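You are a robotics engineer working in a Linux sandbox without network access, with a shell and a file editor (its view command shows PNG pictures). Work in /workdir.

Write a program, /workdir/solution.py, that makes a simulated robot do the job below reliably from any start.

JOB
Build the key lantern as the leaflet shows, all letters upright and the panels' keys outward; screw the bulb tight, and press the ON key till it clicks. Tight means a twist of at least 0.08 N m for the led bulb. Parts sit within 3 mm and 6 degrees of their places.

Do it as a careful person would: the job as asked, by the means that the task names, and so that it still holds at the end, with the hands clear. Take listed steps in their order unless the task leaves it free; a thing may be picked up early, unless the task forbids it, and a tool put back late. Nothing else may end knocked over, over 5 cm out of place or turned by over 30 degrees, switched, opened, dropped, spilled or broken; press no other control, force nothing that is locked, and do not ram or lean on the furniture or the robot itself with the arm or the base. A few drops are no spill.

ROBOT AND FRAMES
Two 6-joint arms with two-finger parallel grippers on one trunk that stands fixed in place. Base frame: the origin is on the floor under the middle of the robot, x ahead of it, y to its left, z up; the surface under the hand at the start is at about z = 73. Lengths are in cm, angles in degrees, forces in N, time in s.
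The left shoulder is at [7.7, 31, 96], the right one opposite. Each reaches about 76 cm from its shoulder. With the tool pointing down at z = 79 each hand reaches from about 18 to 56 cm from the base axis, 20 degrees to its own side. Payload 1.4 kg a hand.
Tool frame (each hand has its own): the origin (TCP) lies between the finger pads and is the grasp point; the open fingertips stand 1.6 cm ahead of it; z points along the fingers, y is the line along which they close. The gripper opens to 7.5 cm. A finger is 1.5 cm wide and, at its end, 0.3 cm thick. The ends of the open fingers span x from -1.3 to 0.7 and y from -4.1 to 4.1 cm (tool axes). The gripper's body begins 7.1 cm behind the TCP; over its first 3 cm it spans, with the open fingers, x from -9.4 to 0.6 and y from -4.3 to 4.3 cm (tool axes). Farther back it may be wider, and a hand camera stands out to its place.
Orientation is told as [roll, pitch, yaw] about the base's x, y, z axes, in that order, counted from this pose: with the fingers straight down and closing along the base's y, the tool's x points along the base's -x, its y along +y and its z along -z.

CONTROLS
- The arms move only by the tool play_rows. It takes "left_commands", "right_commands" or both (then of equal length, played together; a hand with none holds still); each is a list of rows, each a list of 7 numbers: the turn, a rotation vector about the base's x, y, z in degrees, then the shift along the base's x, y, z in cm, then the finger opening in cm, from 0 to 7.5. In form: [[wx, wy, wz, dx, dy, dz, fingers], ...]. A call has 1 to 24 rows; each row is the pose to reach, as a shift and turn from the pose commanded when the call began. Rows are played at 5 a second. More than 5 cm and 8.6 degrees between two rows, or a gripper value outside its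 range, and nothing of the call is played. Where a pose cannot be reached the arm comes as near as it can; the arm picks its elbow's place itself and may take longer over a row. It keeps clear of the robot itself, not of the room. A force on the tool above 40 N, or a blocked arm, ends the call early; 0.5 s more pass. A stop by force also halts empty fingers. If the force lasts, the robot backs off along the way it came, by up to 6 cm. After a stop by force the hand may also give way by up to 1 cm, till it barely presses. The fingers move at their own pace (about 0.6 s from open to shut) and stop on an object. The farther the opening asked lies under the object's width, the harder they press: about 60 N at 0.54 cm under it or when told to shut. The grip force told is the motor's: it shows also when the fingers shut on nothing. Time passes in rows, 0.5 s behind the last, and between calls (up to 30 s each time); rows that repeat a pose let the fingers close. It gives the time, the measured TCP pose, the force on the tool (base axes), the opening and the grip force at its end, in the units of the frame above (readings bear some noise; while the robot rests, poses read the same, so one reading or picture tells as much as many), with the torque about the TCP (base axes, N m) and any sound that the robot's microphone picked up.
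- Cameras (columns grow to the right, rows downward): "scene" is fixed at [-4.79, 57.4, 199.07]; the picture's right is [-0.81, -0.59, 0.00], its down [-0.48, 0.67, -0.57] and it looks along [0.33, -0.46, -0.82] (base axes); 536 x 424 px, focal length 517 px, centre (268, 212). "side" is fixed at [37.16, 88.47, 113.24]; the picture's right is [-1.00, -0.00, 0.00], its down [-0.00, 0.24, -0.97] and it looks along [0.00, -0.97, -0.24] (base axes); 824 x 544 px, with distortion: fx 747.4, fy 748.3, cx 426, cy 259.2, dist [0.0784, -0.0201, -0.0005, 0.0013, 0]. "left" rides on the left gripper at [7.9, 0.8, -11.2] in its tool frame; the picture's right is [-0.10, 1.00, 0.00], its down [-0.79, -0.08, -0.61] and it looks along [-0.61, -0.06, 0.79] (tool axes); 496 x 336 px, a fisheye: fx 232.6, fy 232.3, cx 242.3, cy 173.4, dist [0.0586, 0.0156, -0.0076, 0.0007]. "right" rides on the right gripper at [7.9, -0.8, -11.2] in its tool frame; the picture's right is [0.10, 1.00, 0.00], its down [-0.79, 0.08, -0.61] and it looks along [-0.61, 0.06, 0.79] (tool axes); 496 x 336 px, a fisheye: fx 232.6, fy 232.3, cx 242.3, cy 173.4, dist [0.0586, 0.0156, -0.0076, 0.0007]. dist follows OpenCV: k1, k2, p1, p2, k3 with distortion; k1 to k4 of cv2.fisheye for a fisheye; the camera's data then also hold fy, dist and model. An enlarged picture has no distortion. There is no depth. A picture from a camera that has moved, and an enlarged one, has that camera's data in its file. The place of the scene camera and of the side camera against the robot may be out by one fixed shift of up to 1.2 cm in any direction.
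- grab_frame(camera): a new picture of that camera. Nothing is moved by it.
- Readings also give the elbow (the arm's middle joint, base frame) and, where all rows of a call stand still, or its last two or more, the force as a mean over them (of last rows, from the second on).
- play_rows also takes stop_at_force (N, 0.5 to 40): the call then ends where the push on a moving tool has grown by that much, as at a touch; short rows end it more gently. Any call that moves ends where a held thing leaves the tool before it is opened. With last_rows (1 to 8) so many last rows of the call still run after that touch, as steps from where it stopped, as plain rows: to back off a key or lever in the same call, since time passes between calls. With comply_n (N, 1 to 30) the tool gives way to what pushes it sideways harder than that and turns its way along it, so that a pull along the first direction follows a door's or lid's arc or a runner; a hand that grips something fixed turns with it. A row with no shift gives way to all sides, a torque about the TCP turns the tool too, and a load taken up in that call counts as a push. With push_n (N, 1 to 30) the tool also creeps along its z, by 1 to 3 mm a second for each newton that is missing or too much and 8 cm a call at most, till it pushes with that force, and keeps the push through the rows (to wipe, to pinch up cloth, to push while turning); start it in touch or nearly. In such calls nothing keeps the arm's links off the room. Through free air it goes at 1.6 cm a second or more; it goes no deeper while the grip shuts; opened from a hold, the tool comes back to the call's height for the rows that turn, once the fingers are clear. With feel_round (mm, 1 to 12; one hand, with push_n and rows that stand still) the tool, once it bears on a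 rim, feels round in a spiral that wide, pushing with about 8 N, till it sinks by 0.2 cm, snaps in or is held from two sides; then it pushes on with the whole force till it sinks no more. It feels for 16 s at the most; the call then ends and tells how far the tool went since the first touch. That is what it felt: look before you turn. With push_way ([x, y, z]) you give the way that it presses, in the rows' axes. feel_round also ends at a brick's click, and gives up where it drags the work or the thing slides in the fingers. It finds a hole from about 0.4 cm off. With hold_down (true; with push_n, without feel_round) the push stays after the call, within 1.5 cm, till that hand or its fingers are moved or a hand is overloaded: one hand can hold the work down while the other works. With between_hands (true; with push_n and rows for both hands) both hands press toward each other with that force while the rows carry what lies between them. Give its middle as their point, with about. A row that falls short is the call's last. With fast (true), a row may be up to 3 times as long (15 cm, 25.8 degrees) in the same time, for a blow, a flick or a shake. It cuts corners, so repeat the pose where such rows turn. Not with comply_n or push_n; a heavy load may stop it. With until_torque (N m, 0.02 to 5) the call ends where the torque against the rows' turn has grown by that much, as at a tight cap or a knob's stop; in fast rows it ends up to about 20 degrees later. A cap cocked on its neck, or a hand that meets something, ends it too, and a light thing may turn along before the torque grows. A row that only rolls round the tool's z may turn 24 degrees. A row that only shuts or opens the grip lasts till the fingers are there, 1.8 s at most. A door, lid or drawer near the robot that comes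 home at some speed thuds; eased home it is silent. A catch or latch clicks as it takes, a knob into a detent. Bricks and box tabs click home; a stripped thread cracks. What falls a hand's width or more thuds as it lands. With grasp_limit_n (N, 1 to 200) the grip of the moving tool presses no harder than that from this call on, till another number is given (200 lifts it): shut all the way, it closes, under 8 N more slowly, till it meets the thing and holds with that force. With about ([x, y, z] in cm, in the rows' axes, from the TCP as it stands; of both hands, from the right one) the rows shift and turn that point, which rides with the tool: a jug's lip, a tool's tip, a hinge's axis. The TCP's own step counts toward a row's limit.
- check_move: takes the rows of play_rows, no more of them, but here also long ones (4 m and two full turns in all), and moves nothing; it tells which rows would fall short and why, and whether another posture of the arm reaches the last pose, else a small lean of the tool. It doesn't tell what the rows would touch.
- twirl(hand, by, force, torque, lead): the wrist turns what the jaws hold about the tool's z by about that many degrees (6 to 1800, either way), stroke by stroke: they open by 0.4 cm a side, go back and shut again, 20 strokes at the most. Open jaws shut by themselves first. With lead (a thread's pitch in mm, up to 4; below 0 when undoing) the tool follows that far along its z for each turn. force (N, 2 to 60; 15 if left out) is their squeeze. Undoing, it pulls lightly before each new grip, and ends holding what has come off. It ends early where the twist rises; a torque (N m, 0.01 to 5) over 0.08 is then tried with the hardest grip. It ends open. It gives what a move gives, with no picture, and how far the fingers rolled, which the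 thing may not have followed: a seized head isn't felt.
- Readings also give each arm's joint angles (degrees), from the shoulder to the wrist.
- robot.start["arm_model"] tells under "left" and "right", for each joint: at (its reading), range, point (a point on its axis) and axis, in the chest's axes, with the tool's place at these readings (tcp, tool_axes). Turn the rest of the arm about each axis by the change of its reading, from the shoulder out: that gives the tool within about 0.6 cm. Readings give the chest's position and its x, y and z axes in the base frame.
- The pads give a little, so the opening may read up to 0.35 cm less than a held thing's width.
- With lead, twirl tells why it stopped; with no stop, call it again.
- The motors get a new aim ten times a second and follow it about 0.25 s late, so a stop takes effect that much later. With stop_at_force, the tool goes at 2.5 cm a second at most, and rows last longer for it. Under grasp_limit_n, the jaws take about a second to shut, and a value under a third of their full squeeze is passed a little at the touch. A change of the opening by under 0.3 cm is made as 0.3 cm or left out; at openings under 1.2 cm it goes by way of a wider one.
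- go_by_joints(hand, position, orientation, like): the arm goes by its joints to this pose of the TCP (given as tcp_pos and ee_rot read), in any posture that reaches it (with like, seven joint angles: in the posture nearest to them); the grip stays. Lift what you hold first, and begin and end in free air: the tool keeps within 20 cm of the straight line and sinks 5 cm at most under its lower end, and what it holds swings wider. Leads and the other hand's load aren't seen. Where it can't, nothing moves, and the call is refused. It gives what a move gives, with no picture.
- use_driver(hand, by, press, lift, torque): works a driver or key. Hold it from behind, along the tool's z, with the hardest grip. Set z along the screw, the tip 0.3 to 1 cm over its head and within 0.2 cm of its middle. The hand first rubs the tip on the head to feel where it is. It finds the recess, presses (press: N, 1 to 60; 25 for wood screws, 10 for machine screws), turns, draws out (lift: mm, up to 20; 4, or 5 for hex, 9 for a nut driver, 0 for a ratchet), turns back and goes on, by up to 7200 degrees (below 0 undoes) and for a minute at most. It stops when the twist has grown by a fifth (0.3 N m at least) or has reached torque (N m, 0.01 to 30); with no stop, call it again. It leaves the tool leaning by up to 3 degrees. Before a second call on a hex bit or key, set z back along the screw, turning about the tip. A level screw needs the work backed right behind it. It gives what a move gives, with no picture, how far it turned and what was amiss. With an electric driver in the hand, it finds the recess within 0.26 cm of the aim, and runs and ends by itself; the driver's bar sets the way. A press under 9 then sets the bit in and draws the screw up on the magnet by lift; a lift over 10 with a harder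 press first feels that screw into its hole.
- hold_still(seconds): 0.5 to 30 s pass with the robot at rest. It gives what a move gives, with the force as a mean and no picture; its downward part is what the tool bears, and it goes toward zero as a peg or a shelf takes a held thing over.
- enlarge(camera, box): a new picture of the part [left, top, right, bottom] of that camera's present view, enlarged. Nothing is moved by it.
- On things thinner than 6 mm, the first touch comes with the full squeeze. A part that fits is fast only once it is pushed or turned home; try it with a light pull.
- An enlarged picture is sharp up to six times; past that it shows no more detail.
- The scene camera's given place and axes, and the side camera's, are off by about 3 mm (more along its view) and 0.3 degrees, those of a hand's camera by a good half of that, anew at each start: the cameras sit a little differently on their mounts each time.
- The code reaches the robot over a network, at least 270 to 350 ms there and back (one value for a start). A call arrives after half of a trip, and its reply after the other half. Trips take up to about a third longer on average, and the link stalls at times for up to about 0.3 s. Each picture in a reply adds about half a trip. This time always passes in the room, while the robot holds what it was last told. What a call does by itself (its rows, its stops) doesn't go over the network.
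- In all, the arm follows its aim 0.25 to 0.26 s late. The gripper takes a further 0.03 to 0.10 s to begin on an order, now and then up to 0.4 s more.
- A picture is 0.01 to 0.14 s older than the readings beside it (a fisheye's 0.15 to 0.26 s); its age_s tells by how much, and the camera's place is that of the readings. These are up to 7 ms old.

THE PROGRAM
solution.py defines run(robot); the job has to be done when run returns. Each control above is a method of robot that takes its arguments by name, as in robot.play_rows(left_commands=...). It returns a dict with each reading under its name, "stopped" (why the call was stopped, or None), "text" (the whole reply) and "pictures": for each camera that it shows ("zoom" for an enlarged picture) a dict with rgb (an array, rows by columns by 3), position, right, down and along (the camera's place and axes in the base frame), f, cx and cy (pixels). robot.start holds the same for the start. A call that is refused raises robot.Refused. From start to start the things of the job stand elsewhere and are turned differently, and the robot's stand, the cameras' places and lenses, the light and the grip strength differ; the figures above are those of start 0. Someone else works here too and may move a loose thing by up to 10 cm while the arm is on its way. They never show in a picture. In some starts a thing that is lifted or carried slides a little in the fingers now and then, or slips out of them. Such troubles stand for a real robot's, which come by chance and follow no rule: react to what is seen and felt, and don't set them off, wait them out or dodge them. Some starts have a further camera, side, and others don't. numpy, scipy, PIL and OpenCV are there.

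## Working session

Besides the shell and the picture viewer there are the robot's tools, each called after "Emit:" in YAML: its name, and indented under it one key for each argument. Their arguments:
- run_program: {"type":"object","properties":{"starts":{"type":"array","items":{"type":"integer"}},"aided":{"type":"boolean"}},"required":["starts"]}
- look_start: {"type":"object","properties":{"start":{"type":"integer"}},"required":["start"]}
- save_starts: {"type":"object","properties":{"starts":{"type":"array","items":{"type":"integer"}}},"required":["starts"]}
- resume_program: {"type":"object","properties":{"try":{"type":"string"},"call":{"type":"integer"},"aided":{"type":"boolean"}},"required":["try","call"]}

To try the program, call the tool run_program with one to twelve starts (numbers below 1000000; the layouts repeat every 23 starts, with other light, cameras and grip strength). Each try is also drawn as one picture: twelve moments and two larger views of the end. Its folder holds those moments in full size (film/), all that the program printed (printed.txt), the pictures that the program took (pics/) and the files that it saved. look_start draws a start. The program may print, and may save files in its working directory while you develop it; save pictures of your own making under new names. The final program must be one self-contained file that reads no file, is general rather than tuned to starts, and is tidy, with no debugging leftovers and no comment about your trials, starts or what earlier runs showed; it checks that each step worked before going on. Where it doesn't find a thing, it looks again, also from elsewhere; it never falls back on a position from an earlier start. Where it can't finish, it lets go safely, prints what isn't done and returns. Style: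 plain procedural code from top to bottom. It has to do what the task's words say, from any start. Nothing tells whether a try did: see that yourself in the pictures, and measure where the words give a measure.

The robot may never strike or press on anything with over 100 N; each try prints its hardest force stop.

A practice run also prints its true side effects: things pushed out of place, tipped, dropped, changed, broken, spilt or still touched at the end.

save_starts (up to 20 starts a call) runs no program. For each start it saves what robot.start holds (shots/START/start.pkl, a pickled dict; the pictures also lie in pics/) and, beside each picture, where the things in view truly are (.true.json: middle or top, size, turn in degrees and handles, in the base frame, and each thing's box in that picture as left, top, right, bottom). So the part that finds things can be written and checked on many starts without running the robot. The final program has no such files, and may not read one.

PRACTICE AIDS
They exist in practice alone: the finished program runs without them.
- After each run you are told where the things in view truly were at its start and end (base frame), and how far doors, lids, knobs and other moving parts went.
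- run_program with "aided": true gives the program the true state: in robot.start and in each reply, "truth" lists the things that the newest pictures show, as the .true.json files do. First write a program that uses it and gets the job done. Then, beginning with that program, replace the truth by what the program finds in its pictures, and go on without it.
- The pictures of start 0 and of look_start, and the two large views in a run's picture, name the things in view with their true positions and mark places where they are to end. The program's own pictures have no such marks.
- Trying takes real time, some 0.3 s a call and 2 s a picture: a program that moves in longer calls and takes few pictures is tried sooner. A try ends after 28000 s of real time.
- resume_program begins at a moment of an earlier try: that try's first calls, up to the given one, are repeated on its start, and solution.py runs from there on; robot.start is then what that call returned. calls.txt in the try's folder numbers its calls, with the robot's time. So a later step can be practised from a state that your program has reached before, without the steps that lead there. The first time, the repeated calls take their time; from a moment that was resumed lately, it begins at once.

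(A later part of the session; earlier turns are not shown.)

```bash
cd /workdir; cat src/60*
```

```text
# ---------------------------------------------------------------- matching edges

def project(lens, points):
    """Pixels for points in the camera's frame."""
    flat = points[..., :2] / np.maximum(points[..., 2:], 0.1)
    if lens.get("model") == "fisheye":
        radius = norm(points[..., :2], axis=-1, keepdims=True) + 1e-9
        angle = np.arctan2(radius, points[..., 2:])
        flat = points[..., :2] / radius * angle * np.polyval([*lens["dist"][::-1], 1], angle ** 2)
    return flat * (lens["f"], lens.get("fy", lens["f"])) + (lens["cx"], lens["cy"])


def photograph(hand, target=None, radius=None):
    """A picture from a hand's camera: all of its view, or a ball round a target enlarged."""
    arm = world.arms[hand]
    if target is None:
        picture = world.robot.grab_frame(camera=hand)["pictures"][hand]
    else:
        point, size = carry(inverse(where(CAMERAS[hand])), [target])[0], np.array(arm.lens["rgb"].shape[1::-1])
        half = np.clip(arm.lens["f"] * np.arctan(radius / norm(point)), 42, 130)
        middle = np.clip(project(arm.lens, point), half, size - half)
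        picture = world.robot.enlarge(camera=hand, box=np.r_[middle - half, middle + half].tolist())["pictures"]["zoom"]
    seen = backward(hand, camera_pose(picture) @ inverse(arm.mount))[0]
    arm.read = np.where(np.abs(seen - arm.read) < 0.15, (seen + arm.read) / 2, seen)
    image = cv2.GaussianBlur(8 * np.sqrt(picture["rgb"].astype(np.float32) + 4), (0, 0), 1.0)
    return {**picture, "hand": hand, "image": image, "maps": {}}


def outlines(form, eye):
    """The sharp edges of a shape, with the outlines that its round parts show to an eye."""
    lines = list(form["lines"])
    for x, y, r0, z0, r1, z1 in form["cones"]:
        away = eye[:2] - (x, y)
        cosine = (r0 + (r1 - r0) / (z1 - z0) * (eye[2] - z0)) / max(norm(away), 1e-6)
        for side in (-1, 1) * bool(abs(cosine) < 1):
            angle = np.arctan2(away[1], away[0]) + side * np.arccos(cosine)
            lines.append([(x + r * np.cos(angle), y + r * np.sin(angle), z) for r, z in ((r0, z0), (r1, z1))])
    for radius in form["balls"]:
        share = (radius / norm(eye)) ** 2
        axes = np.linalg.svd(eye[None])[2]
        ring = share * eye + circle(radius * np.sqrt(1 - share), 0, count=36) @ axes[[1, 2, 0]]
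        lines += [line for line in wires(ring)["lines"] if line[:, 2].min() > -0.65 * radius]
    return np.array(lines)


def hidden(points, eye, hulls):
    """Which points lie behind or in any of some convex hulls."""
    planes, starts = np.concatenate(hulls), np.cumsum([0] + [len(planes) for planes in hulls[:-1]])
    height = planes[:, :3] @ points.T + planes[:, 3:] + 0.03
    slope = planes[:, :3] @ (eye - points).T
    share = -height / np.where(np.abs(slope) < 1e-9, 1e-9, slope)
    enters = np.maximum.reduceat(np.where(slope < 0, share, 0), starts)
    leaves = np.minimum.reduceat(np.where(slope >= 0, share, 1), starts)
    return (np.maximum(enters, 0) < np.minimum(leaves, 1)).any(0)


def in_sight(hand, points, tool=None, skip=()):
    """Which points are hidden from a hand's camera by no thing and no hand, were the tool at a pose."""
    tool = where(hand) if tool is None else tool
    eye, clear = (tool @ world.poses[CAMERAS[hand]])[:3, 3], np.ones(len(points), bool)
    blockers = [(tool if each == hand else where(each), hand_hulls(world.arms[each].width), 20) for each in HANDS]
    blockers += [(tool @ inverse(where(hand)) @ where(name) if name in load_of(hand) else where(name),
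                  SHAPES[name]["hulls"], 20 if "board" in name else 13) for name in things() if name not in skip]
    for pose, hulls, size in blockers:
        back = inverse(pose)
        near = clear & (norm(np.cross(unit(points - eye), pose[:3, 3] - eye), axis=1) < size)
        if near.any():
            clear[near] = ~hidden(carry(back, points[near]), carry(back, [eye])[0], hulls)
    return clear


def in_camera(view, name):
    return inverse(where(CAMERAS[view["hand"]])) @ where(name)


def edge_samples(view, name):
    """Points along the visible edges of a thing: their places, directions and the length each stands for."""
    pose = in_camera(view, name)
    lines = outlines(SHAPES[name], inverse(pose)[:3, 3])
    ends = project(view, carry(pose, lines.reshape(-1, 3))).reshape(-1, 2, 2)
    pixels = norm(ends[:, 1] - ends[:, 0], axis=1)
    counts = np.clip(np.ceil(pixels / 8), 1, 150).astype(int) * (pixels > 2)
    index = np.repeat(np.arange(len(lines)), counts)
    shares = (np.arange(len(index)) - np.repeat(np.cumsum(counts) - counts, counts) + 0.5) / counts[index]
    spans = (lines[:, 1] - lines[:, 0])[index]
    points = lines[index, 0] + shares[:, None] * spans
    seen = carry(pose, points)
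    at = project(view, seen)
    keep = (seen[:, 2] > 3) & (at > 4).all(1) & (at < np.array(view["rgb"].shape[1::-1]) - 4).all(1)
    keep[keep] = in_sight(view["hand"], carry(where(name), points[keep]))
    return points[keep], unit(spans[keep]), (norm(spans, axis=1) / counts[index])[keep]


def imaged(view, pose, points, directions):
    """Where edge points show, their edges' normals, and how the pixels move with the thing's twist."""
    seen = carry(pose, points)
    at = project(view, seen)
    slopes = np.stack([project(view, seen + 0.001 * axis) - at for axis in pose[:3, :3].T], -1) / 0.001
    along = unit(np.einsum("nij,nj->ni", slopes, directions))
    return at, along[:, ::-1] * (1, -1), np.concatenate([np.cross(points[:, None], slopes), slopes], -1)


def nearest_edges(view, at, normals, span):
    """How far along each normal the likeliest edge lies, and how sure it is."""
    steps, profile = np.arange(-span - 2, span + 3), 0
    for side in (-1.5, 0, 1.5):
        grid = ((at + side * normals[:, ::-1] * (1, -1))[:, None] + steps[:, None] * normals[:, None] - 0.5).astype(np.float32)
        profile = profile + cv2.remap(view["image"], grid, None, cv2.INTER_LINEAR, borderMode=cv2.BORDER_REPLICATE) / 3
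    slope = norm(profile[:, 2:] - profile[:, :-2], axis=2) / 2
    before, here, after = slope[:, :-2], slope[:, 1:-1], slope[:, 2:]
    merit = ((here > before) & (here >= after)) * np.minimum(here, 4) * np.exp(-2 * (steps[2:-2] / span) ** 2)
    best = np.arange(len(at)), merit.argmax(1)
    a, b, c = before[best], here[best], after[best]
    offset = steps[2:-2][best[1]] + np.clip((a - c) / np.minimum(2 * (a - 2 * b + c), -1e-6), -0.5, 0.5)
    return offset, np.clip((b - 0.8) / 1.7, 0, 1) * (merit[best] > 0)


def edge_maps(view, radius):
    """For eight directions, how much of an edge of that direction lies within a radius of each pixel."""
    maps = view["maps"]
    if 0 not in maps:
        x, y = (cv2.Sobel(view["image"], cv2.CV_32F, *order) / 8 for order in ((1, 0), (0, 1)))
        xx, xy, yy = (cv2.GaussianBlur((a * b).sum(2), (0, 0), 1.0) for a, b in ((x, x), (x, y), (y, y)))
        maps[0] = []
        for angle in np.arange(8) * np.pi / 8:
            across = np.maximum(np.cos(angle) ** 2 * xx + np.sin(2 * angle) * xy + np.sin(angle) ** 2 * yy, 0)
            strength = np.sqrt(across) - 1.3 * np.sqrt(np.maximum(xx + yy - across, 0))
            maps[0].append(np.clip((strength - 0.6) / 2.5, 0, 1).astype(np.float32))
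    if radius not in maps:
        box = np.ones((radius + 1, radius + 1), np.uint8)
        maps[radius] = np.array([cv2.blur(cv2.dilate(item, box), box.shape) for item in maps[0]])
    return maps[radius]


def hunt(view, at, normals, motion, covariance):
    """Searches the poses that a covariance allows, from coarse to fine, for the twist that fits edges best."""
    root = np.linalg.cholesky(covariance + 1e-10 * np.eye(6))
    some = random.permutation(len(at))[:300]
    at, moves = at[some], motion[some].reshape(-1, 6) @ root
    _, gains, axes = np.linalg.svd(moves / np.sqrt(len(at)), full_matrices=False)
    if gains[0] < 1.2:
        return np.zeros(6)
    bins = np.round(np.arctan2(normals[some, 1], normals[some, 0]) * 8 / np.pi).astype(int) % 8
    moves, (height, width) = (axes @ moves.T).astype(np.float32), view["image"].shape[:2]
    radius = next((r for r in (2, 4, 8, 16) if np.prod(np.maximum(3 * gains / r, 1)) < 2000), 32)
    elite, spread = np.zeros((1, 6)), np.full(6, 1.3)
    for radius in [r for r in (32, 16, 8, 4, 2) if r <= radius] + [2]:
        count = 3000 if len(elite) == 1 else 1200
        trials = np.r_[elite, elite[random.integers(len(elite), size=count)] + random.normal(size=(count, 6)) * spread]
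        x, y = np.moveaxis((at.astype(np.float32) + (trials.astype(np.float32) @ moves).reshape(len(trials), -1, 2)).astype(np.int32), -1, 0)
        fit = edge_maps(view, radius).ravel()[(bins * height + np.clip(y, 0, height - 1)) * width + np.clip(x, 0, width - 1)]
        elite = trials[np.argsort(0.003 * (trials ** 2).sum(1) - fit.mean(1))[:16]]
        spread = np.minimum(0.45 * radius / gains, 0.6)
    return root @ axes.T @ elite[0]


def match(view, names):
    """Fits things that move together to a picture and updates the filter.

    Returns the share of edges found, and as evidence the length of those found less that of those missed.
    """
    camera, prior = CAMERAS[view["hand"]], world.covariance
    samples = {name: edge_samples(view, name) for name in names}
    if sum(len(points) for points, _, _ in samples.values()) < 15:
        return 0.0, -np.inf
    leader = relative_sensitivity(names[0], camera)
    doubt = leader @ prior @ leader.T
    moves = [(carry(link, points), directions @ link[:3, :3].T) for name, (points, directions, _) in samples.items()
             for link in [inverse(where(names[0])) @ where(name)]]
    twist = hunt(view, *imaged(view, in_camera(view, names[0]), *map(np.concatenate, zip(*moves))), doubt)
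    moved = prior @ leader.T @ np.linalg.solve(doubt + 1e-10 * np.eye(6), twist)
    correct(moved)
    for step, span in enumerate((7, 5, 4, 3, 3)):
        if step in (0, 2):
            samples = {name: edge_samples(view, name) for name in names}
        rows, information, pull, found = [], [], [], []
        for name, (points, directions, lengths) in samples.items():
            if len(points):
                at, normals, motion = imaged(view, in_camera(view, name), points, directions)
                slopes = np.einsum("ni,nij->nj", normals, motion)
                offset, sure = nearest_edges(view, at, normals, span)
                noise = 0.35 ** 2 + 0.018 ** 2 * (slopes[:, 3:] ** 2).sum(1)
                weights = sure * lengths / 1.5 / noise / (1 + offset ** 2 / (noise + (span / 4) ** 2))
                floor = np.eye(6) + (slopes.T * weights @ slopes) * np.r_[np.full(3, 0.001), np.full(3, 0.01)] ** 2
                information.append(np.linalg.solve(floor, slopes.T * weights @ slopes))
                pull.append(np.linalg.solve(floor, slopes.T @ (weights * offset)))
                rows.append(relative_sensitivity(name, camera))
                found.append(np.c_[sure * np.exp(-offset ** 2 / (2 * noise + 1.5)), lengths])
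        if not rows:
            return 0.0, -np.inf
        weighted = np.concatenate([item @ row for item, row in zip(information, rows)])
        gain = prior @ np.concatenate(rows).T
        gain = gain @ np.linalg.inv(np.eye(len(weighted)) + weighted @ gain)
        change = gain @ (np.concatenate(pull) + weighted @ moved) - moved
        correct(change)
        moved = moved + change
    posterior = prior - gain @ weighted @ prior
    world.covariance = (posterior + posterior.T) / 2
    found, lengths = np.concatenate(found).T
    return np.average(found, weights=lengths), (found - 0.45) @ lengths


def confirm(view, names, least=0.4):
    """Matches things and keeps the result only if enough of their edges are there."""
    saved = snapshot()
    quality = match(view, names)[0]
    if quality < least:
        restore(saved)
    return quality >= least


def refit(view, name, angle, length, frame=None):
    """Matches a thing that may have moved a little, or much more if that fits clearly better. Returns the quality."""
    saved, results = snapshot(), []
    for scale, handicap in ((1, 0), (4, 0.05), (12, 0.08)):
        restore(saved)
        loosen(name, np.minimum(np.multiply(angle, scale), 15), np.multiply(length, scale), frame)
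        quality, evidence = match(view, [name])
        results.append((evidence - handicap * (abs(evidence) + 5), quality, snapshot(), scale))
    _, quality, best, scale = max(results, key=lambda result: result[0])
    restore(best if quality > 0.45 else saved)
    report("refit", name, view, [quality, float(scale), *[result[0] for result in results]])
    return quality


def go_and_view(hand, target, distance, towards, points, skip=()):
    """Takes a hand's camera to where it sees a target and most of some points, from about one of some directions."""
    count, towards, now = 12000, unit(np.reshape(towards, (-1, 3))), joints_now(hand)
    out = unit(np.resize(towards, (count, 3)) + random.normal(size=(count, 3)) * 0.5)
    aside = unit(np.cross(out, random.normal(size=(count, 3))))
    rays = shift(*(target + out * distance * random.uniform(0.9, 1.35, (count, 1))).T)
    rays[:, :3, :3] = np.stack([np.cross(out, aside), aside, -out], -1)
    tools = rays @ turn(y=random.uniform(12, 19, count)) @ turn(x=random.uniform(-12, 12, count))
    tools = tools @ shift(*-world.poses[CAMERAS[hand]][:3, 3])
    joints, margin = reach(hand, tools)
    costs = np.degrees(np.arccos((out @ towards.T).max(1))) + 0.25 * np.abs(joints - now).max(1)
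    order = np.argsort(costs)
    order = order[margin[order] > 5][:2500]
    order = order[room_for(hand, joints[order], obstacles(hand), 7.5) > 3] if len(order) else order
    if not len(order):
        raise Trouble(f"the {hand} camera finds no place to look from")
    order = np.r_[order[:30], order[30::len(order) // 70 + 1]]
    best = min(order, key=lambda index: costs[index] - 150 * in_sight(hand, points, tools[index], skip).mean())
    travel(hand, joints[best], 7.5)
```

```bash
cd /workdir; cat src/70*
```

```text
# ---------------------------------------------------------------- finding things

# Mean and spread of log(red / green), log(blue / green) and log(green), each less that of the table.
COLOURS = {"table": ((0, 0, -0.05), (0.045, 0.04, 0.22)), "walnut": ((0.16, 0.03, -0.62), (0.075, 0.055, 0.25)),
           "white": ((-0.11, 0.2, 0.08), (0.06, 0.06, 0.2)), "green": ((-0.16, 0.14, -0.5), (0.07, 0.045, 0.25)),
           "yellow": ((0.03, -0.44, -0.1), (0.07, 0.12, 0.2)), "beech": ((0.13, -0.18, -0.3), (0.055, 0.07, 0.3)),
           "brass": ((0.24, -0.7, -0.6), (0.12, 0.28, 0.35)), "red": ((0.8, 0.11, -1.0), (0.22, 0.1, 0.45)),
           "gray": ((-0.11, 0.27, -1.2), (0.08, 0.06, 0.5))}
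BRIGHT_TABLE = np.array([5.44, 5.3, 5.06])
AREA = np.array([(20, -68), (70, 58)])
STATIONS = np.array([(23, -30, 4), (22, 10, 4), (43, 12, 12), (46, -32, 14)])  # reach, bearing and pitch of the tool
HEADINGS = turn(z=np.arange(0, 360, 30))

# The turns after which a thing looks nearly the same.
LIKENESSES = {"plinth": shift(y=-1.6) @ QUARTERS @ shift(y=1.6), "keycap": QUARTERS, "post": QUARTERS, "panel": QUARTERS[::2]}


def ground(points, skip=None):
    """The height of the table, board or plinth under some points."""
    heights = np.full(points.shape[:-1], TABLE)
    for name in SUPPORTS:
        if known(name) and name != skip:
            top = SHAPES[name]["bounds"][0]
            inside = (np.abs(carry(inverse(where(name)), points) - top[:3])[..., :2] < top[3:5]).all(-1)
            heights[inside] = where(name)[2, 3]
    return heights


def sampled(view, image, points):
    """An image's values where points of the base frame show; its border stands for all that is out of view."""
    at = project(view, carry(inverse(where(CAMERAS[view["hand"]])), points))
    x, y = np.moveaxis(np.clip(at, 0, np.array(image.shape[1::-1]) - 1).astype(int), -1, 0)
    return image[y, x]


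def tones_of(logs):
    return np.stack([logs[..., 0] - logs[..., 1], logs[..., 2] - logs[..., 1], logs[..., 1]], -1)


def colour_odds(view):
    """For each colour, how likely each pixel is to have it. The table, even overexposed, is the reference."""
    logs, brightest = np.log(np.pad(view["rgb"][1:-1, 1:-1], ((1, 1), (1, 1), (0, 0))).astype(np.float32) + 8), np.log(260)
    table = sampled(view, logs, np.c_[random.uniform((32, -65), (68, 55), (4000, 2)), np.full(4000, TABLE)])
    table = table[(table[:, 1] > 4.4) & (table[:, 2] < table[:, 1] - 0.08)]
    table = np.median(table[table[:, 1] >= np.median(table[:, 1]) - 0.2], 0) if len(table) else BRIGHT_TABLE
    table = np.where(table < brightest, table, np.maximum(table, table[2] + (0.38, 0.24, 0)))
    world.arms[view["hand"]].table, odds, tones = table, {}, tones_of(logs)
    for colour, ((red, blue, green), spread) in COLOURS.items():
        mean = tones_of(np.minimum(table + green + (red, 0, blue), brightest))
        odds[colour] = np.exp(-0.5 * (((tones - mean) / spread) ** 2).sum(-1))
    total = sum(odds.values()) + 0.01
    return {colour: (item / total).astype(np.float32) for colour, item in odds.items()}


def colour_maps(view):
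    """The colours' odds, less what belongs to known things."""
    if "colours" not in view:
        view["colours"] = colour_odds(view)
    maps = {colour: item.copy() for colour, item in view["colours"].items()}
    for name in things():
        for index, bounds in enumerate(SHAPES[name]["bounds"]):
            points = carry(in_camera(view, name), skin([bounds + (0, 0, 0, 0.15, 0.15, 0.15, 0)]))
            if (points[:, 2] > 1).any():
                outline = cv2.convexHull(project(view, points[points[:, 2] > 1]).astype(np.int32))
                for colour in [SHAPES[name]["spots"][0][0]] if name in SUPPORTS and index == 0 else maps:
                    cv2.fillConvexPoly(maps[colour], outline, 0)
    return maps


def guesses(view, name):
    """The two places where a thing's colours fit a wide picture best, each as likely resting poses."""
    maps, patches, rests = colour_maps(view), SHAPES[name]["spots"], np.array(RESTS[name][0])
    colour, _, points = patches[0]
    middle, size = points.mean(0), norm(points - points.mean(0), axis=1).max()

    def poses_of(trials):
        poses = turn(z=trials[:, 2]) @ rests[trials[:, 3].astype(int)]
        poses[:, :2, 3] += trials[:, :2] - carry(poses, [middle])[:, 0, :2]
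        poses[:, 2, 3] += TABLE if name in STANDING else ground(trials[:, :3])
        return poses

    def scores_of(trials):
        poses = poses_of(trials)
        return sum(weight * sampled(view, maps[key], carry(poses, probes)).mean(1) for key, weight, probes in patches)

    def refined(best, freedom):
        for step in (1.0, 0.5, 0.25):
            near = best + random.normal(size=(100, 4)) * step * (0.5 + size / 12, 0.5 + size / 12, freedom, 0)
            near = np.r_[[best], near]
            best = near[scores_of(near).argmax()]
        return best

    facing = name in STANDING and name != "plinth"
    low, high = ((64, -35), (90, 25)) if name == "leaflet" else AREA
    trials = np.c_[random.uniform(low, high, (40000, 2)), random.uniform(-1, 1, 40000) * (45 if facing else 180) - 90,
                   random.integers(len(rests), size=40000)]
    trials = trials[norm(trials[:, :2] - where(CAMERAS[view["hand"]])[:2, 3], axis=1) < 33 + size]
    probes = points[random.integers(len(points), size=(len(trials), 2))]
    trials = trials[sampled(view, maps[colour], carry(poses_of(trials), probes)).min(1) > 0.4][:4000]
    places = []
    while len(trials) and len(places) < 2:
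        starts = trials[np.argsort(-scores_of(trials))[:4]]
        best = max((refined(start, 5 + 50 / size) for start in starts), key=lambda trial: scores_of(trial[None])[0])
        if scores_of(best[None])[0] < 0.5:
            break
        others = [(*best[:2], best[2] + yaw, rest) for rest in range(len(rests)) for yaw in range(0, 360, 30)]
        others = np.array([best] + [refined(np.array(other), 0) for other in others if size < 6])
        scores = scores_of(others)
        order = np.argsort(0.06 * others[:, 3] - scores)
        places.append(poses_of(others[order[scores[order] > 0.7 * scores.max()]]))
        trials = trials[norm(trials[:, :2] - best[:2], axis=1) > size + 2]
    return places


def recognise(view, name, poses, angle, length, parent=None):
    """Tries poses for a thing on a picture and keeps the best. Returns its quality, evidence and lead in evidence."""
    saved, results = snapshot(), []
    for pose in poses:
        restore(saved)
        assume(name, parent, inverse(where(parent)) @ pose, angle, length, where(parent) if parent in HANDS else None)
        results.append((*match(view, [name] + children(name)), snapshot()))
    results.sort(key=lambda result: -result[1])
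    quality, evidence, best = results[0]
    restore(best)
    return quality, evidence, evidence - max([0] + [result[1] for result in results[1:]])


def tinted(view, name, colour, other, points):
    """The share of some points on a thing whose hue is nearer to one colour than to another."""
    logs = np.log(sampled(view, view["rgb"], carry(where(name), points)) + 8.0)
    hues = tones_of(logs - world.arms[view["hand"]].table)[:, :2]
    near, far = (norm((hues - COLOURS[key][0][:2]) / COLOURS[key][1][:2], axis=1) for key in (colour, other))
    return np.mean(near < far)


def identify(view, name, poses):
    """Fits the best of some rough poses, and then the best of its likenesses. Returns the quality, or 0 for no fit."""
    saved, tilt, (colour, _, points) = snapshot(), RESTS[name][1], SHAPES[name]["spots"][0]
    angle, length = ((tilt, tilt, 5), (2, 2, 0.05)) if name in STANDING else ((tilt, tilt, 11), (0.7, 0.7, 0.5))
    recognise(view, name, poses, angle, length)
    poses = where(name) @ LIKENESSES.get(kind(name), [np.eye(4)])
    restore(saved)
    quality, evidence, _ = recognise(view, name, poses, np.minimum(angle, 5), length)
    report("identify", name, view, [quality, evidence, tinted(view, name, colour, "table", points)])
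    needed = min(1.5 * size_of(name), 25) + 9 * len(children(name)) * (name != "plinth")
    if quality < 0.58 or evidence < needed or name in ("bulb", "tube") and tinted(view, name, colour, "table", points) < 0.5:
        restore(saved)
        return 0.0
    return quality


def lay_down(name):
    """Tells the filter that a loose thing's lowest points lie on what is under them."""
    points = carry(where(name), np.unique(np.reshape(SHAPES[name]["lines"], (-1, 3)), axis=0))
    points = np.r_[points, np.reshape([where(name)[:3, 3] - (0, 0, radius) for radius in SHAPES[name]["balls"]], (-1, 3))]
    heights = ground(points)
    spaces = points[:, 2] - heights
    low = np.flatnonzero((spaces < spaces.min() + 0.15) & (np.ptp(ground(points[:, None] + square(0.6, 0)), axis=1) == 0))
    under = [board for board in SUPPORTS if np.allclose(heights[low], where(board)[2, 3])] or [None]
    if -2 < spaces.min() < 0.7 and len(low):
        moves = sensitivity(name) - sensitivity(under[0])
        rows = moves[5] + np.outer(points[low, 1], moves[0]) - np.outer(points[low, 0], moves[1])
        observe(rows, -spaces[low], np.full(len(low), 0.025 * np.sqrt(len(low))))


def search(wide, name):
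    """Looks for a thing in a wide picture, and checks each likely place on an enlarged one."""
    for poses in guesses(wide, name):
        assume(name, None, poses[0], 1, 1)
        view = wide if name == "leaflet" else photograph(wide["hand"], middle_of(name), size_of(name) + 2)
        forget(name)
        if identify(view, name, poses[0] @ LIKENESSES[name] if name == "plinth" else poses):
            return True
    return False


def park(hand):
    goal = station(hand, 24, 50, 12, 100)
    if np.abs(joints_now(hand) - goal).max() > 8:
        travel(hand, goal)


def fill_racks():
    """The posts and panels stand in the racks of boards that are yet to be found."""
    for board in SUPPORTS[1:]:
        assume(board, None, shift(), 0, 0)
    for name, x, yaw in zip(POSTS, (-8.4, -2.8, 2.8, 8.4), (180, 90, 180, 270)):
        assume(name, "post board", shift(x, 8.73, 2.05) @ turn(z=yaw), 0.7, 0.1)
    for name, y in zip(PANELS, PANEL_ROWS):
        assume(name, "panel board", shift(-5, y) @ turn(x=2), 1.0, 0.12)
    for board in SUPPORTS[1:]:
        forget(board)


def review(view, skip=None):
    """Fits every standing or lying thing that a picture shows, and returns the names of those that fit."""
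    return [name for name in things() if world.parents[name] is None and name not in ("leaflet", skip)
            and confirm(view, [name] + [child for child in children(name) if child != skip], 0.55)]


def find(names, first="right"):
    """Looks over the table with both hands, from other places each round, until the things are found."""
    world.notes["unseen"] = [(shift(), (50, 0, 81, 25, 70, 8, 0))] if set(names) & set(STANDING) else []
    for attempt in range(4):
        for hand in sorted(HANDS, key=lambda hand: hand != first):
            for far, bearing, pitch in STATIONS + random.normal(size=STATIONS.shape) * (2, 12, 0) * (attempt > 1):
                if all(map(known, names)):
                    break
                park(OTHER[hand])
                travel(hand, station(hand, far, bearing, pitch), 7.5 * (attempt % 3 < 2))
                view = photograph(hand)
                review(view)
                report("wide", hand, view)
                for name in names:
                    if not known(name) and (name in STANDING or all(map(known, SUPPORTS))):
                        search(view, name)
    world.notes["unseen"] = []
    missing = [name for name in names if not known(name)]
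    if missing:
        raise Trouble("cannot find the " + ", ".join(missing))


def nearer_hand(point):
    return HANDS[int(point[1] < 0)]


def resting(name):
    """The pose believed of a thing, and every way that it could rest there."""
    poses = products(HEADINGS, np.array(RESTS[name][0]))
    poses[:, :3, 3] += middle_of(name) - carry(poses, carry(inverse(where(name)), [middle_of(name)]))[:, 0]
    return np.r_[[where(name)], poses]


def close_view(name, towards=(0, 0, 1)):
    """Takes a camera to a thing and returns an enlarged picture of it."""
    middle = middle_of(name)
    hand = min(HANDS, key=lambda hand: (hand != nearer_hand(middle)) + 2 * (bool(load_of(hand)) and abs(middle[1]) < 20))
    park(OTHER[hand])
    points = carry(where(name), skin(SHAPES[name]["bounds"]))
    go_and_view(hand, middle, 19 + size_of(name), towards, points + unit(points - middle) * 0.5 + (0, 0, 0.5), [name] + children(name))
    return photograph(hand, middle, size_of(name) + 2.5)


def examine(name):
    """Makes sure on a close picture how a thing lies, and seeks it anew if it is gone."""
    for attempt in range(8):
        if not known(name):
            find([name])
        middle, parent = middle_of(name), world.parents[name]
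        view = close_view(name, carry(turn(z=110 * attempt), [(-0.35, -0.25, 1)])[0])
        review(view, name)
        if parent:
            if refit(view, name, 1.0, 0.15) > 0.55:
                return
        else:
            quality = identify(view, name, resting(name) if size_of(name) < 5.5 else [where(name)])
            if quality > 0.72 - 0.03 * attempt:
                if name not in STANDING:
                    lay_down(name)
                return
            if quality:
                continue
        if attempt % 2:
            forget(name)
            if not search(photograph(view["hand"]), name):
                find([name], nearer_hand(middle))
    raise Trouble(f"cannot make out how the {name} lies")


def stripe(view, name, quarter):
    """How surely one face of a post shows the dark stripe of a groove, or below zero that it shows none."""
    face = where(name) @ quarter
    points = carry(face, [(0.9, y, z) for y in (-0.58, 0, 0.58) for z in np.linspace(3, 10.8, 12)])
    left, middle, right = np.log(sampled(view, view["rgb"], points)[:, 1] + 8.0).reshape(3, -1)
    seen = in_sight(view["hand"], points, skip=[name]).reshape(3, -1).all(0)
    facing = unit(where(CAMERAS[view["hand"]])[:3, 3] - points.mean(0)) @ face[:3, 0]
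    return (facing > 0.25) * np.clip((np.minimum(left, right) - middle) / 0.2 - 0.5, -1, 1)[seen].sum()


def rack_view(board, side):
    """A close picture of a board's rack from its front and one side, with all in it fitted."""
    for _ in range(3):
        view = close_view(board, where(board)[:3, :3] @ (side, -0.6, 1))
        if confirm(view, [board] + children(board), 0.55):
            return view
        examine(board)
    raise Trouble(f"cannot make out the rack on the {board}")


def read_posts():
    """Looks which way the posts' grooves face."""
    stripes = np.zeros((4, 4))
    for side in (-0.5, 0.5):
        view = rack_view("post board", side)
        stripes += [[stripe(view, name, quarter) for quarter in QUARTERS] for name in POSTS]
    for name, scores in zip(POSTS, stripes + np.roll(stripes, -1, 1)):
        assume(name, "post board", world.poses[name] @ QUARTERS[np.argmax(scores + (6, 0, 0, 0))], 0.7, 0.1)
    report("posts", None, view, stripes.round().astype(int).tolist())


def read_panels():
    """Looks which way the panels' keys face, and which two panels are red."""
    hand, redness = rack_view("panel board", 0)["hand"], {}
    for name in PANELS:
        view, saved, pose = photograph(hand, middle_of(name) + (0, 0, 2), 6), snapshot(), where(name)
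        lead = recognise(view, name, pose @ LIKENESSES["panel"], 0.7, 0.1, "panel board")[2]
        if lead < 8:
            restore(saved)
        keys = carry(where(name), [(x, -0.8, z) for x in (-2.9, -1, 1, 2.9) for z in (5.5, 7.5, 8.1)])
        tones = tones_of(np.log(sampled(view, view["rgb"], keys) + 8.0))
        redness[name] = np.average(tones[:, 0], weights=0.01 + in_sight(hand, keys, skip=[name]))
        report("rack", name, view, [lead, redness[name], norm(turn_of(inverse(pose) @ where(name)))])
    world.notes["red"] = sorted(PANELS, key=redness.get)[2:]
```

```bash
cd /workdir; cat src/80*
```

```text
# ---------------------------------------------------------------- choosing grips and places

def pinches(name, width, points, spins, tilts, depths, gaps, force, leans=(np.eye(4),), beside=()):
    """Tool poses on a thing. Its points lie at a depth along the fingers, which tilt about their closing line.

    A hand may also come leaning against such a pose, and the thing then turns into line as it is taken.
    """
    poses = products(points, turn(z=spins), turn(y=-np.asarray(tilts)), DOWN, shift(z=-np.asarray(depths)))
    costs = np.resize(8 * (np.asarray(depths) - depths[0]), len(poses))
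    balls, own = hand_balls(width + 0.3), scene_of([(shift(), item) for item in (*SHAPES[name]["bounds"], *beside)])
    free = clearance(carry(poses, balls[:, :3]), balls[:, 3], own) > (-1 if name == "bulb" else 0.1)
    return SimpleNamespace(width=width, force=force, poses=poses[free], costs=costs[free], gaps=gaps, leans=np.array(leans))


FLIPS = turn(x=[0, 180])
GRIPS = {
    "plinth": pinches("plinth", 2.6, shift(z=1.55), range(0, 360, 20), (0, 10, 20), (1.1,), (0.9,), 200),
    "keycap": pinches("keycap", 1.75, shift(z=0.7), range(0, 360, 90), range(-80, 110, 8), (1.1, 1.35), (0.7, 0.4), 30,
                      products(turn(x=(0, -10, 10, -20, 20)), turn(z=(0, -12, 12, -24, 24)))),
    "bulb": pinches("bulb", 3.5, products(turn(z=range(0, 360, 15)), turn(x=(0, -20, 20, -40, 40))), (0,), range(-90, 110, 12),
                    (0.4,), (0.9, 0.5), 25),
    "tube": pinches("tube", 5.0, products(FLIPS, shift(z=(2.6, 1))), range(0, 360, 15), range(-30, 130, 10), (0,), (1.1, 0.6), 25,
                    turn(z=(0, -12, 12, -22, 22))),
    "post": pinches("post 1", 1.8, shift(z=(9.7, 8.9)), range(0, 360, 90), range(-30, 95, 6), (0.3, 1.0), (0.8,), 50,
                    turn(x=(0, -4, 4, -8, 8))),
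    "panel": pinches("panel 1", 0.41, shift((-2, -1, 0, 1, 2), 0, 9.9), (0, 180), range(-10, 66, 5), (0.6,), (0.8,), 50,
                     turn(x=(0, -3, 3, -6, 6, -9, 9)), [(x, 0, 6, 0.9, 0.9, 6.2, 0) for x in (-5, 5)]),
    "frame": pinches("frame", 2.7, products(QUARTERS, shift((-1.5, 0, 1.5), 4.95, 0.7)), (0, 180), range(-14, 50, 7), (1.15, 1.4),
                     (0.8, 0.5), 200),
    "roof": pinches("roof", 1.8, shift(z=2.05), range(0, 360, 15), range(-16, 50, 8), (0.8, 1.1), (0.8,), 50)}
GRIPS["panel"].costs += (3 * np.abs(carry(GRIPS["panel"].poses, [(0, 0, 0.6)])[:, 0, 0])
                         + 0.015 * (tilt_of(GRIPS["panel"].poses @ DOWN) - 30) ** 2)
PRESSES = products(shift(z=0.7), QUARTERS, turn(y=range(-20, 21, 5)), DOWN, shift(z=-1.1))  # upright grips on the keycap

# How high the hand waits over a thing, and lifts it; and from how high the thing is lowered into its place.
RISES = {"plinth": (2.5, 2.5), "keycap": (2.5, 2.5), "bulb": (4, 3), "tube": (5, 8), "post": (4, 3.2),
         "panel": (3.8, 13.2), "frame": (2.5, 2.5), "roof": (2.5, 2.5)}

# Where the parts sit on the plinth.
SEATS = {"keycap": shift(*SWITCH, 0.5)[None], "bulb": products(shift(z=5.8), turn(z=range(0, 360, 20))),
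         "tube": products(shift(z=4), turn(z=range(0, 360, 20)), FLIPS), "post": products(QUARTERS, shift(-5, -5)),
         "panel": products(QUARTERS, shift(y=-5)), "frame": products(shift(z=11.2), QUARTERS),
         "roof": products(shift(z=12.4), QUARTERS)}

# How the things can be set down on their way.
STOPS = {name: RESTS[name][0][0][None] for name in ("frame", "roof")}
STOPS.update(keycap=np.r_[[shift()] * 6, RESTS["keycap"][0][1] @ QUARTERS], bulb=RESTS["bulb"][0][0] @ HEADINGS,
             tube=products(np.array(RESTS["tube"][0])[[0, 0, 3]], FLIPS, HEADINGS), post=RESTS["post 1"][0][0] @ QUARTERS,
             panel=shift()[None])


def efforts(hand, tools, rise, opening=None, scene=None):
    """How hard it is for an arm to have its tool at each pose and a rise above it."""
    costs = np.full(tools.shape[:-2], np.inf)
    likely = (tools[..., 2, 2] < -0.05) & (np.abs(tools[..., 2, 1]) < 0.56)
    tools = tools[likely]
    (low, margin), (high, other) = reach(hand, tools), reach(hand, shift(z=rise) @ tools)
    margin = np.minimum(margin, other)
    found = np.where(margin > 2, 50 * np.exp(-np.abs(margin) / 7) + 0.15 * tilt_of(tools @ DOWN), np.inf)
    for joints in (low, high) if scene else ():
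        possible = np.isfinite(found)
        if possible.any():
            centres, radii = arm_balls(hand, joints[possible], opening)
            room = clearance(centres, radii * 1.12, scene, 1.5)
            found[possible] += np.where(room > 0.05, 25 * np.exp(-np.abs(room) / 0.4), np.inf)
    costs[likely] = found + 20 * np.abs(tools[:, 2, 1])
    return costs


def takings(name, hand, scene):
    """For each grip, the least cost of taking a thing where it is, and the tool's pose on it and opening for that."""
    grips, rise = GRIPS[kind(name)], RISES[kind(name)][0]
    ways = [(lean, gap) for lean in grips.leans for gap in grips.gaps if gap == grips.gaps[0] or np.trace(lean) > 3.95]
    costs = np.array([efforts(hand, where(name) @ grips.poses @ lean, rise, grips.width + 2 * gap, scene)
                      + 6 * norm(turn_of(lean)) ** 0.6 + 30 * (grips.gaps[0] - gap) for lean, gap in ways])
    leans, gaps = (np.array(column)[costs.argmin(0)] for column in zip(*ways))
    return costs.min(0) + grips.costs, grips.poses @ leans, grips.width + 2 * gaps


def settings(name, hand, poses, held, rise, scene=None):
    """The costs of letting go of a thing at each pose, held by each grip."""
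    grips = GRIPS[kind(name)]
    return efforts(hand, poses[:, None] @ held, rise, grips.width + 2 * grips.gaps[-1], scene)


def regrips(name, hand, goals, scene):
    """The costs of changing a panel's grip and then setting it at each goal, by the side of the hand and the new grip."""
    grips = GRIPS["panel"]
    costs = 12 + grips.costs + settings(name, hand, goals, grips.poses, RISES["panel"][1], scene)
    return np.array([np.where(side * grips.poses[:, 1, 1] > 0, costs, np.inf) for side in (-1, 1)])


def finishings(name, hand, goals, held, scene=None):
    """The costs of bringing a thing into each goal, held by each grip."""
    costs = settings(name, hand, goals, held, RISES[kind(name)][1], scene)
    if name in PANELS:
        costs = np.minimum(costs, regrips(name, hand, goals, scene).min(-1)[1 * (held[:, 1, 1] > 0)].T)
    return costs


def on_table(points, inset):
    """Whether points lie among the places where things have stood, so that the table is sure to be there."""
    corners = [carry(where(name), skin(SHAPES[name]["bounds"][:1])) for name in SUPPORTS]
    corners += [[middle_of(name) for name in things()], world.notes.get("table", np.zeros((0, 3)))]
    outline = ConvexHull(np.concatenate(corners)[:, :2])
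    world.notes["table"] = np.concatenate(corners)[outline.vertices]
    return (points[..., :2] @ outline.equations[:, :2].T + outline.equations[:, 2] < -inset).all(-1)


def free_places(name, poses, gap):
    """Sets resting poses down on what is under them, and tells which are level there and clear of all else."""
    points = carry(poses, skin(SHAPES[name]["bounds"]))
    heights = ground(points + unit(points - points.mean(1, keepdims=True)) * 0.8, name)
    points[..., 2] += heights.max(1, keepdims=True)
    others = scene_of([(where(other), bounds) for other in things() if other != name for bounds in SHAPES[other]["bounds"][other in SUPPORTS[1:]:]])
    free = (clearance(points, 0.0, others) > gap) & (np.ptp(heights, axis=1) == 0) & on_table(points.mean(1), min(size_of(name), 5))
    return shift(z=heights.max(1)) @ poses, free


def stopovers(name, hand=None, held=None, wanted=300):
    """Poses in which a thing can be let go on its way, maybe by a hand with some grips, and those it then settles into."""
    rests, points, count = STOPS[kind(name)], skin(SHAPES[name]["bounds"]), 60000 if hand else 4000
    x, y, yaw = random.uniform((26, -55, 0), (62, 45, 360), (count, 3)).T
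    if hand:
        x, y = np.resize(stopovers(name, wanted=None)[1][:, :2, 3], (count, 2)).T + random.normal(size=(2, count))
    settled = shift(x, y) @ turn(z=yaw) @ rests[random.integers(len(rests), size=count)]
    axes = QUARTERS[random.integers(4, size=count)]
    angles = random.choice((0, 1), count) * {"keycap": 25, "tube": 18}.get(name, 0) * (np.abs(settled[:, 2, 2]) > 0.9)
    leans = axes @ turn(x=angles) @ inverse(axes)
    if hand:
        tools = shift(z=TABLE) @ settled @ leans @ held[random.integers(len(held), size=count)]
        grazing = (carry(tools, LINK_BALLS[3][:, :3])[..., 2] - LINK_BALLS[3][:, 3]).min(1) < TABLE
        some = np.argsort(efforts(hand, tools, 3) + random.uniform(0, 60, count) + 1000 * grazing)[:2000]
        settled, leans = settled[some], leans[some]
    settled, free = free_places(name, settled, 1.5)
    settled, poses = settled[free][:wanted], (settled @ leans)[free][:wanted]
    poses[:, 2, 3] += carry(settled, points)[..., 2].min(1) - carry(poses, points)[..., 2].min(1)
    return poses, settled


def detours(name, goals, scene, starts):
    """Stopovers for a thing, and for each start (a hand, grips and their costs) the costs of going to a goal by them."""
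    grips, (above, rise) = GRIPS[kind(name)], RISES[kind(name)]
    found = [stopovers(name, wanted=60)] + [stopovers(name, hand, held) for hand, held, _ in starts if len(held)]
    poses, settled = map(np.concatenate, zip(*found))
    entries = [settings(name, hand, poses, held, above, scene) + costs for hand, held, costs in starts]
    easiest = np.concatenate(entries, 1).min(1, initial=np.inf) + random.uniform(0, 50, len(poses))
    some = np.union1d(np.argsort(easiest)[:130], np.arange(len(poses))[:60])
    poses, settled, held = poses[some], settled[some], grips.poses[random.permutation(len(grips.poses))[:250]]
    take = np.array([settings(name, hand, settled, held, above, scene) for hand in HANDS])
    leave = np.array([settings(name, hand, poses, held, above, scene) for hand in HANDS])
    finish = np.array([settings(name, hand, goals, held, rise, scene).min(0) for hand in HANDS])
    single = 40 + (take + finish[:, None]).min((0, 2))
    double = 60 + (take + (leave + single[:, None]).min(1, initial=np.inf)[:, None]).min((0, 2))
    onward = np.min([single, double, 200 + np.sort(np.minimum(take, 100))[..., :25].mean((0, 2))], 0)
    return poses, settled, [entry[some] + onward[:, None] for entry in entries]


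def plan_pick(name, goals, direct=True):
    """The hand, its pose on a thing and its opening that bring the thing to a goal most easily, maybe by stopovers."""
    scene, held = obstacles(None, [name]), GRIPS[kind(name)].poses
    costs, tools, openings = map(np.array, zip(*[takings(name, hand, scene) for hand in HANDS]))
    totals = np.full(costs.shape, np.inf)
    for side, hand in enumerate(HANDS * direct):
        some = np.argsort(costs[side] + finishings(name, hand, goals, held).min(0))[:200]
        totals[side, some] = costs[side, some] + finishings(name, hand, goals, held[some], scene).min(0)
    if totals.min() > 70 and name not in ("plinth", *PANELS):
        able = [np.argsort(row + random.uniform(0, 40, len(row)))[:min(np.isfinite(row).sum(), 60)] for row in costs]
        starts = [(hand, held[able[side]], costs[side, able[side]]) for side, hand in enumerate(HANDS)]
        for side, table in enumerate(detours(name, goals, scene, starts)[2]):
            totals[side, able[side]] = np.minimum(totals[side, able[side]], table.min(0, initial=np.inf))
    if not np.isfinite(totals.min()):
        raise Trouble(f"no way to bring the {name} to its place")
    side, best = np.unravel_index(totals.argmin(), totals.shape)
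    report("plan", name, None, (HANDS[side], round(totals.min()), round(costs[side, best]), round(tilt_of(where(name) @ tools[side, best] @ DOWN))))
    return SimpleNamespace(hand=HANDS[side], tool=tools[side, best], held=held[best], opening=openings[side, best])


def least_pairing(costs, allowed):
    """The pairing of parts (rows) with seats (columns) that costs least, for each table of costs."""
    orders = np.array([order for order in itertools.permutations(range(4)) if allowed[range(4), order].all()])
    totals = np.minimum(costs, 300)[..., range(4), orders].sum(-1)
    return orders[totals.argmin(-1)], totals.min(-1)


def seats_allowed(names):
    """Any post fits any corner. Cream panels go on the switch's side and the back, and red ones on the sides."""
    return np.array([[names is POSTS or (name in world.notes["red"]) == bool(seat % 2) for seat in range(4)] for name in names])


def direct_costs(names, plinths, scene=None):
    """The cost of bringing each of some like parts to each seat in one move, by pose of the plinth."""
    seats, held = SEATS[kind(names[0])], GRIPS[kind(names[0])].poses
    seats, least = seats[::len(seats) // 5 + 1], np.inf
    for hand in HANDS:
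        starts = np.array([takings(name, hand, obstacles(None, [name]))[0] for name in names])
        able = random.permutation(np.flatnonzero(starts.min(0) < 70))[:400 if len(plinths) == 1 else 40 * len(names) + 20]
        ends = finishings(names[0], hand, products(plinths, seats), held[able], scene)
        ends = ends.reshape(len(plinths), 1, len(seats), -1)
        least = np.minimum(least, (starts[:, None, able] + ends).min(-1, initial=np.inf))
    return least


def building_costs(plinths, scene):
    """How hard the rest of the job is with the plinth at each pose."""
    total = least_pairing(direct_costs(POSTS, plinths), seats_allowed(POSTS))[1]
    total = total + least_pairing(direct_costs(PANELS, plinths, scene), seats_allowed(PANELS))[1]
    for name in ("keycap", "tube", "frame", "roof"):
        upright = GRIPS[name].poses[tilt_of(GRIPS[name].poses @ DOWN) < 42]
        upright = upright[random.permutation(len(upright))[:80]]
        ends = np.min([settings(name, hand, plinths @ SEATS[name][0], upright, RISES[name][1]).min(1) for hand in HANDS], 0)
        total = total + np.minimum(np.minimum(direct_costs([name], plinths).min((1, 2)), ends + 30), 300)
    turning = [np.sort(efforts(hand, plinths[:, None] @ SEATS["bulb"] @ DOWN, 3))[:, 4:9].mean(1) for hand in HANDS]
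    pressing = [efforts(hand, plinths[:, None] @ SEATS["keycap"] @ PRESSES, 2.5).min(1) for hand in HANDS]
    return total + np.minimum(np.min(turning, 0), 300) + np.minimum(np.min(pressing, 0), 300)


def building_site():
    """Where the plinth should stand for the arms to reach every seat."""
    now, scene = where("plinth"), obstacles(None, ["plinth"])
    loose = scene_of([(where(name), bounds) for name in things() if name not in STANDING for bounds in SHAPES[name]["bounds"]])
    starts = {hand: takings("plinth", hand, scene)[0] for hand in HANDS}
    best, spread = now, np.array([8, 9, 200])
    for count, racks in ((260, None), (50, obstacles(None, ["plinth", *LOOSE, *POSTS]))):
        x, y, yaw = random.normal(size=(20 * count, 3)).T * spread[:, None]
        poses = shift(best[0, 3] + x, best[1, 3] + y) @ turn(z=yaw_of(best) + yaw) @ RESTS["plinth"][0][0]
        poses, free = free_places("plinth", poses, 1.0)
        poses = np.r_[[now, best], poses[free & (poses[:, 2, 3] < now[2, 3] + 0.5)][:count]]
        moving = np.min([(starts[hand] + settings("plinth", hand, poses, GRIPS["plinth"].poses, 2.5)).min(1) for hand in HANDS], 0)
        crowding = 25 * np.exp(-clearance(carry(poses, skin(SHAPES["plinth"]["bounds"][:1])), 0.0, loose, 8.0) / 2)
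        costs = building_costs(poses, racks) + crowding + (moving + 15) * (norm(poses - now, axis=(1, 2)) > 0)
        best, spread = poses[costs.argmin()], np.array([1.5, 1.5, 8])
    report("site", None, None, [*best[:2, 3], yaw_of(best), costs.min(), costs[0]])
    return best
```

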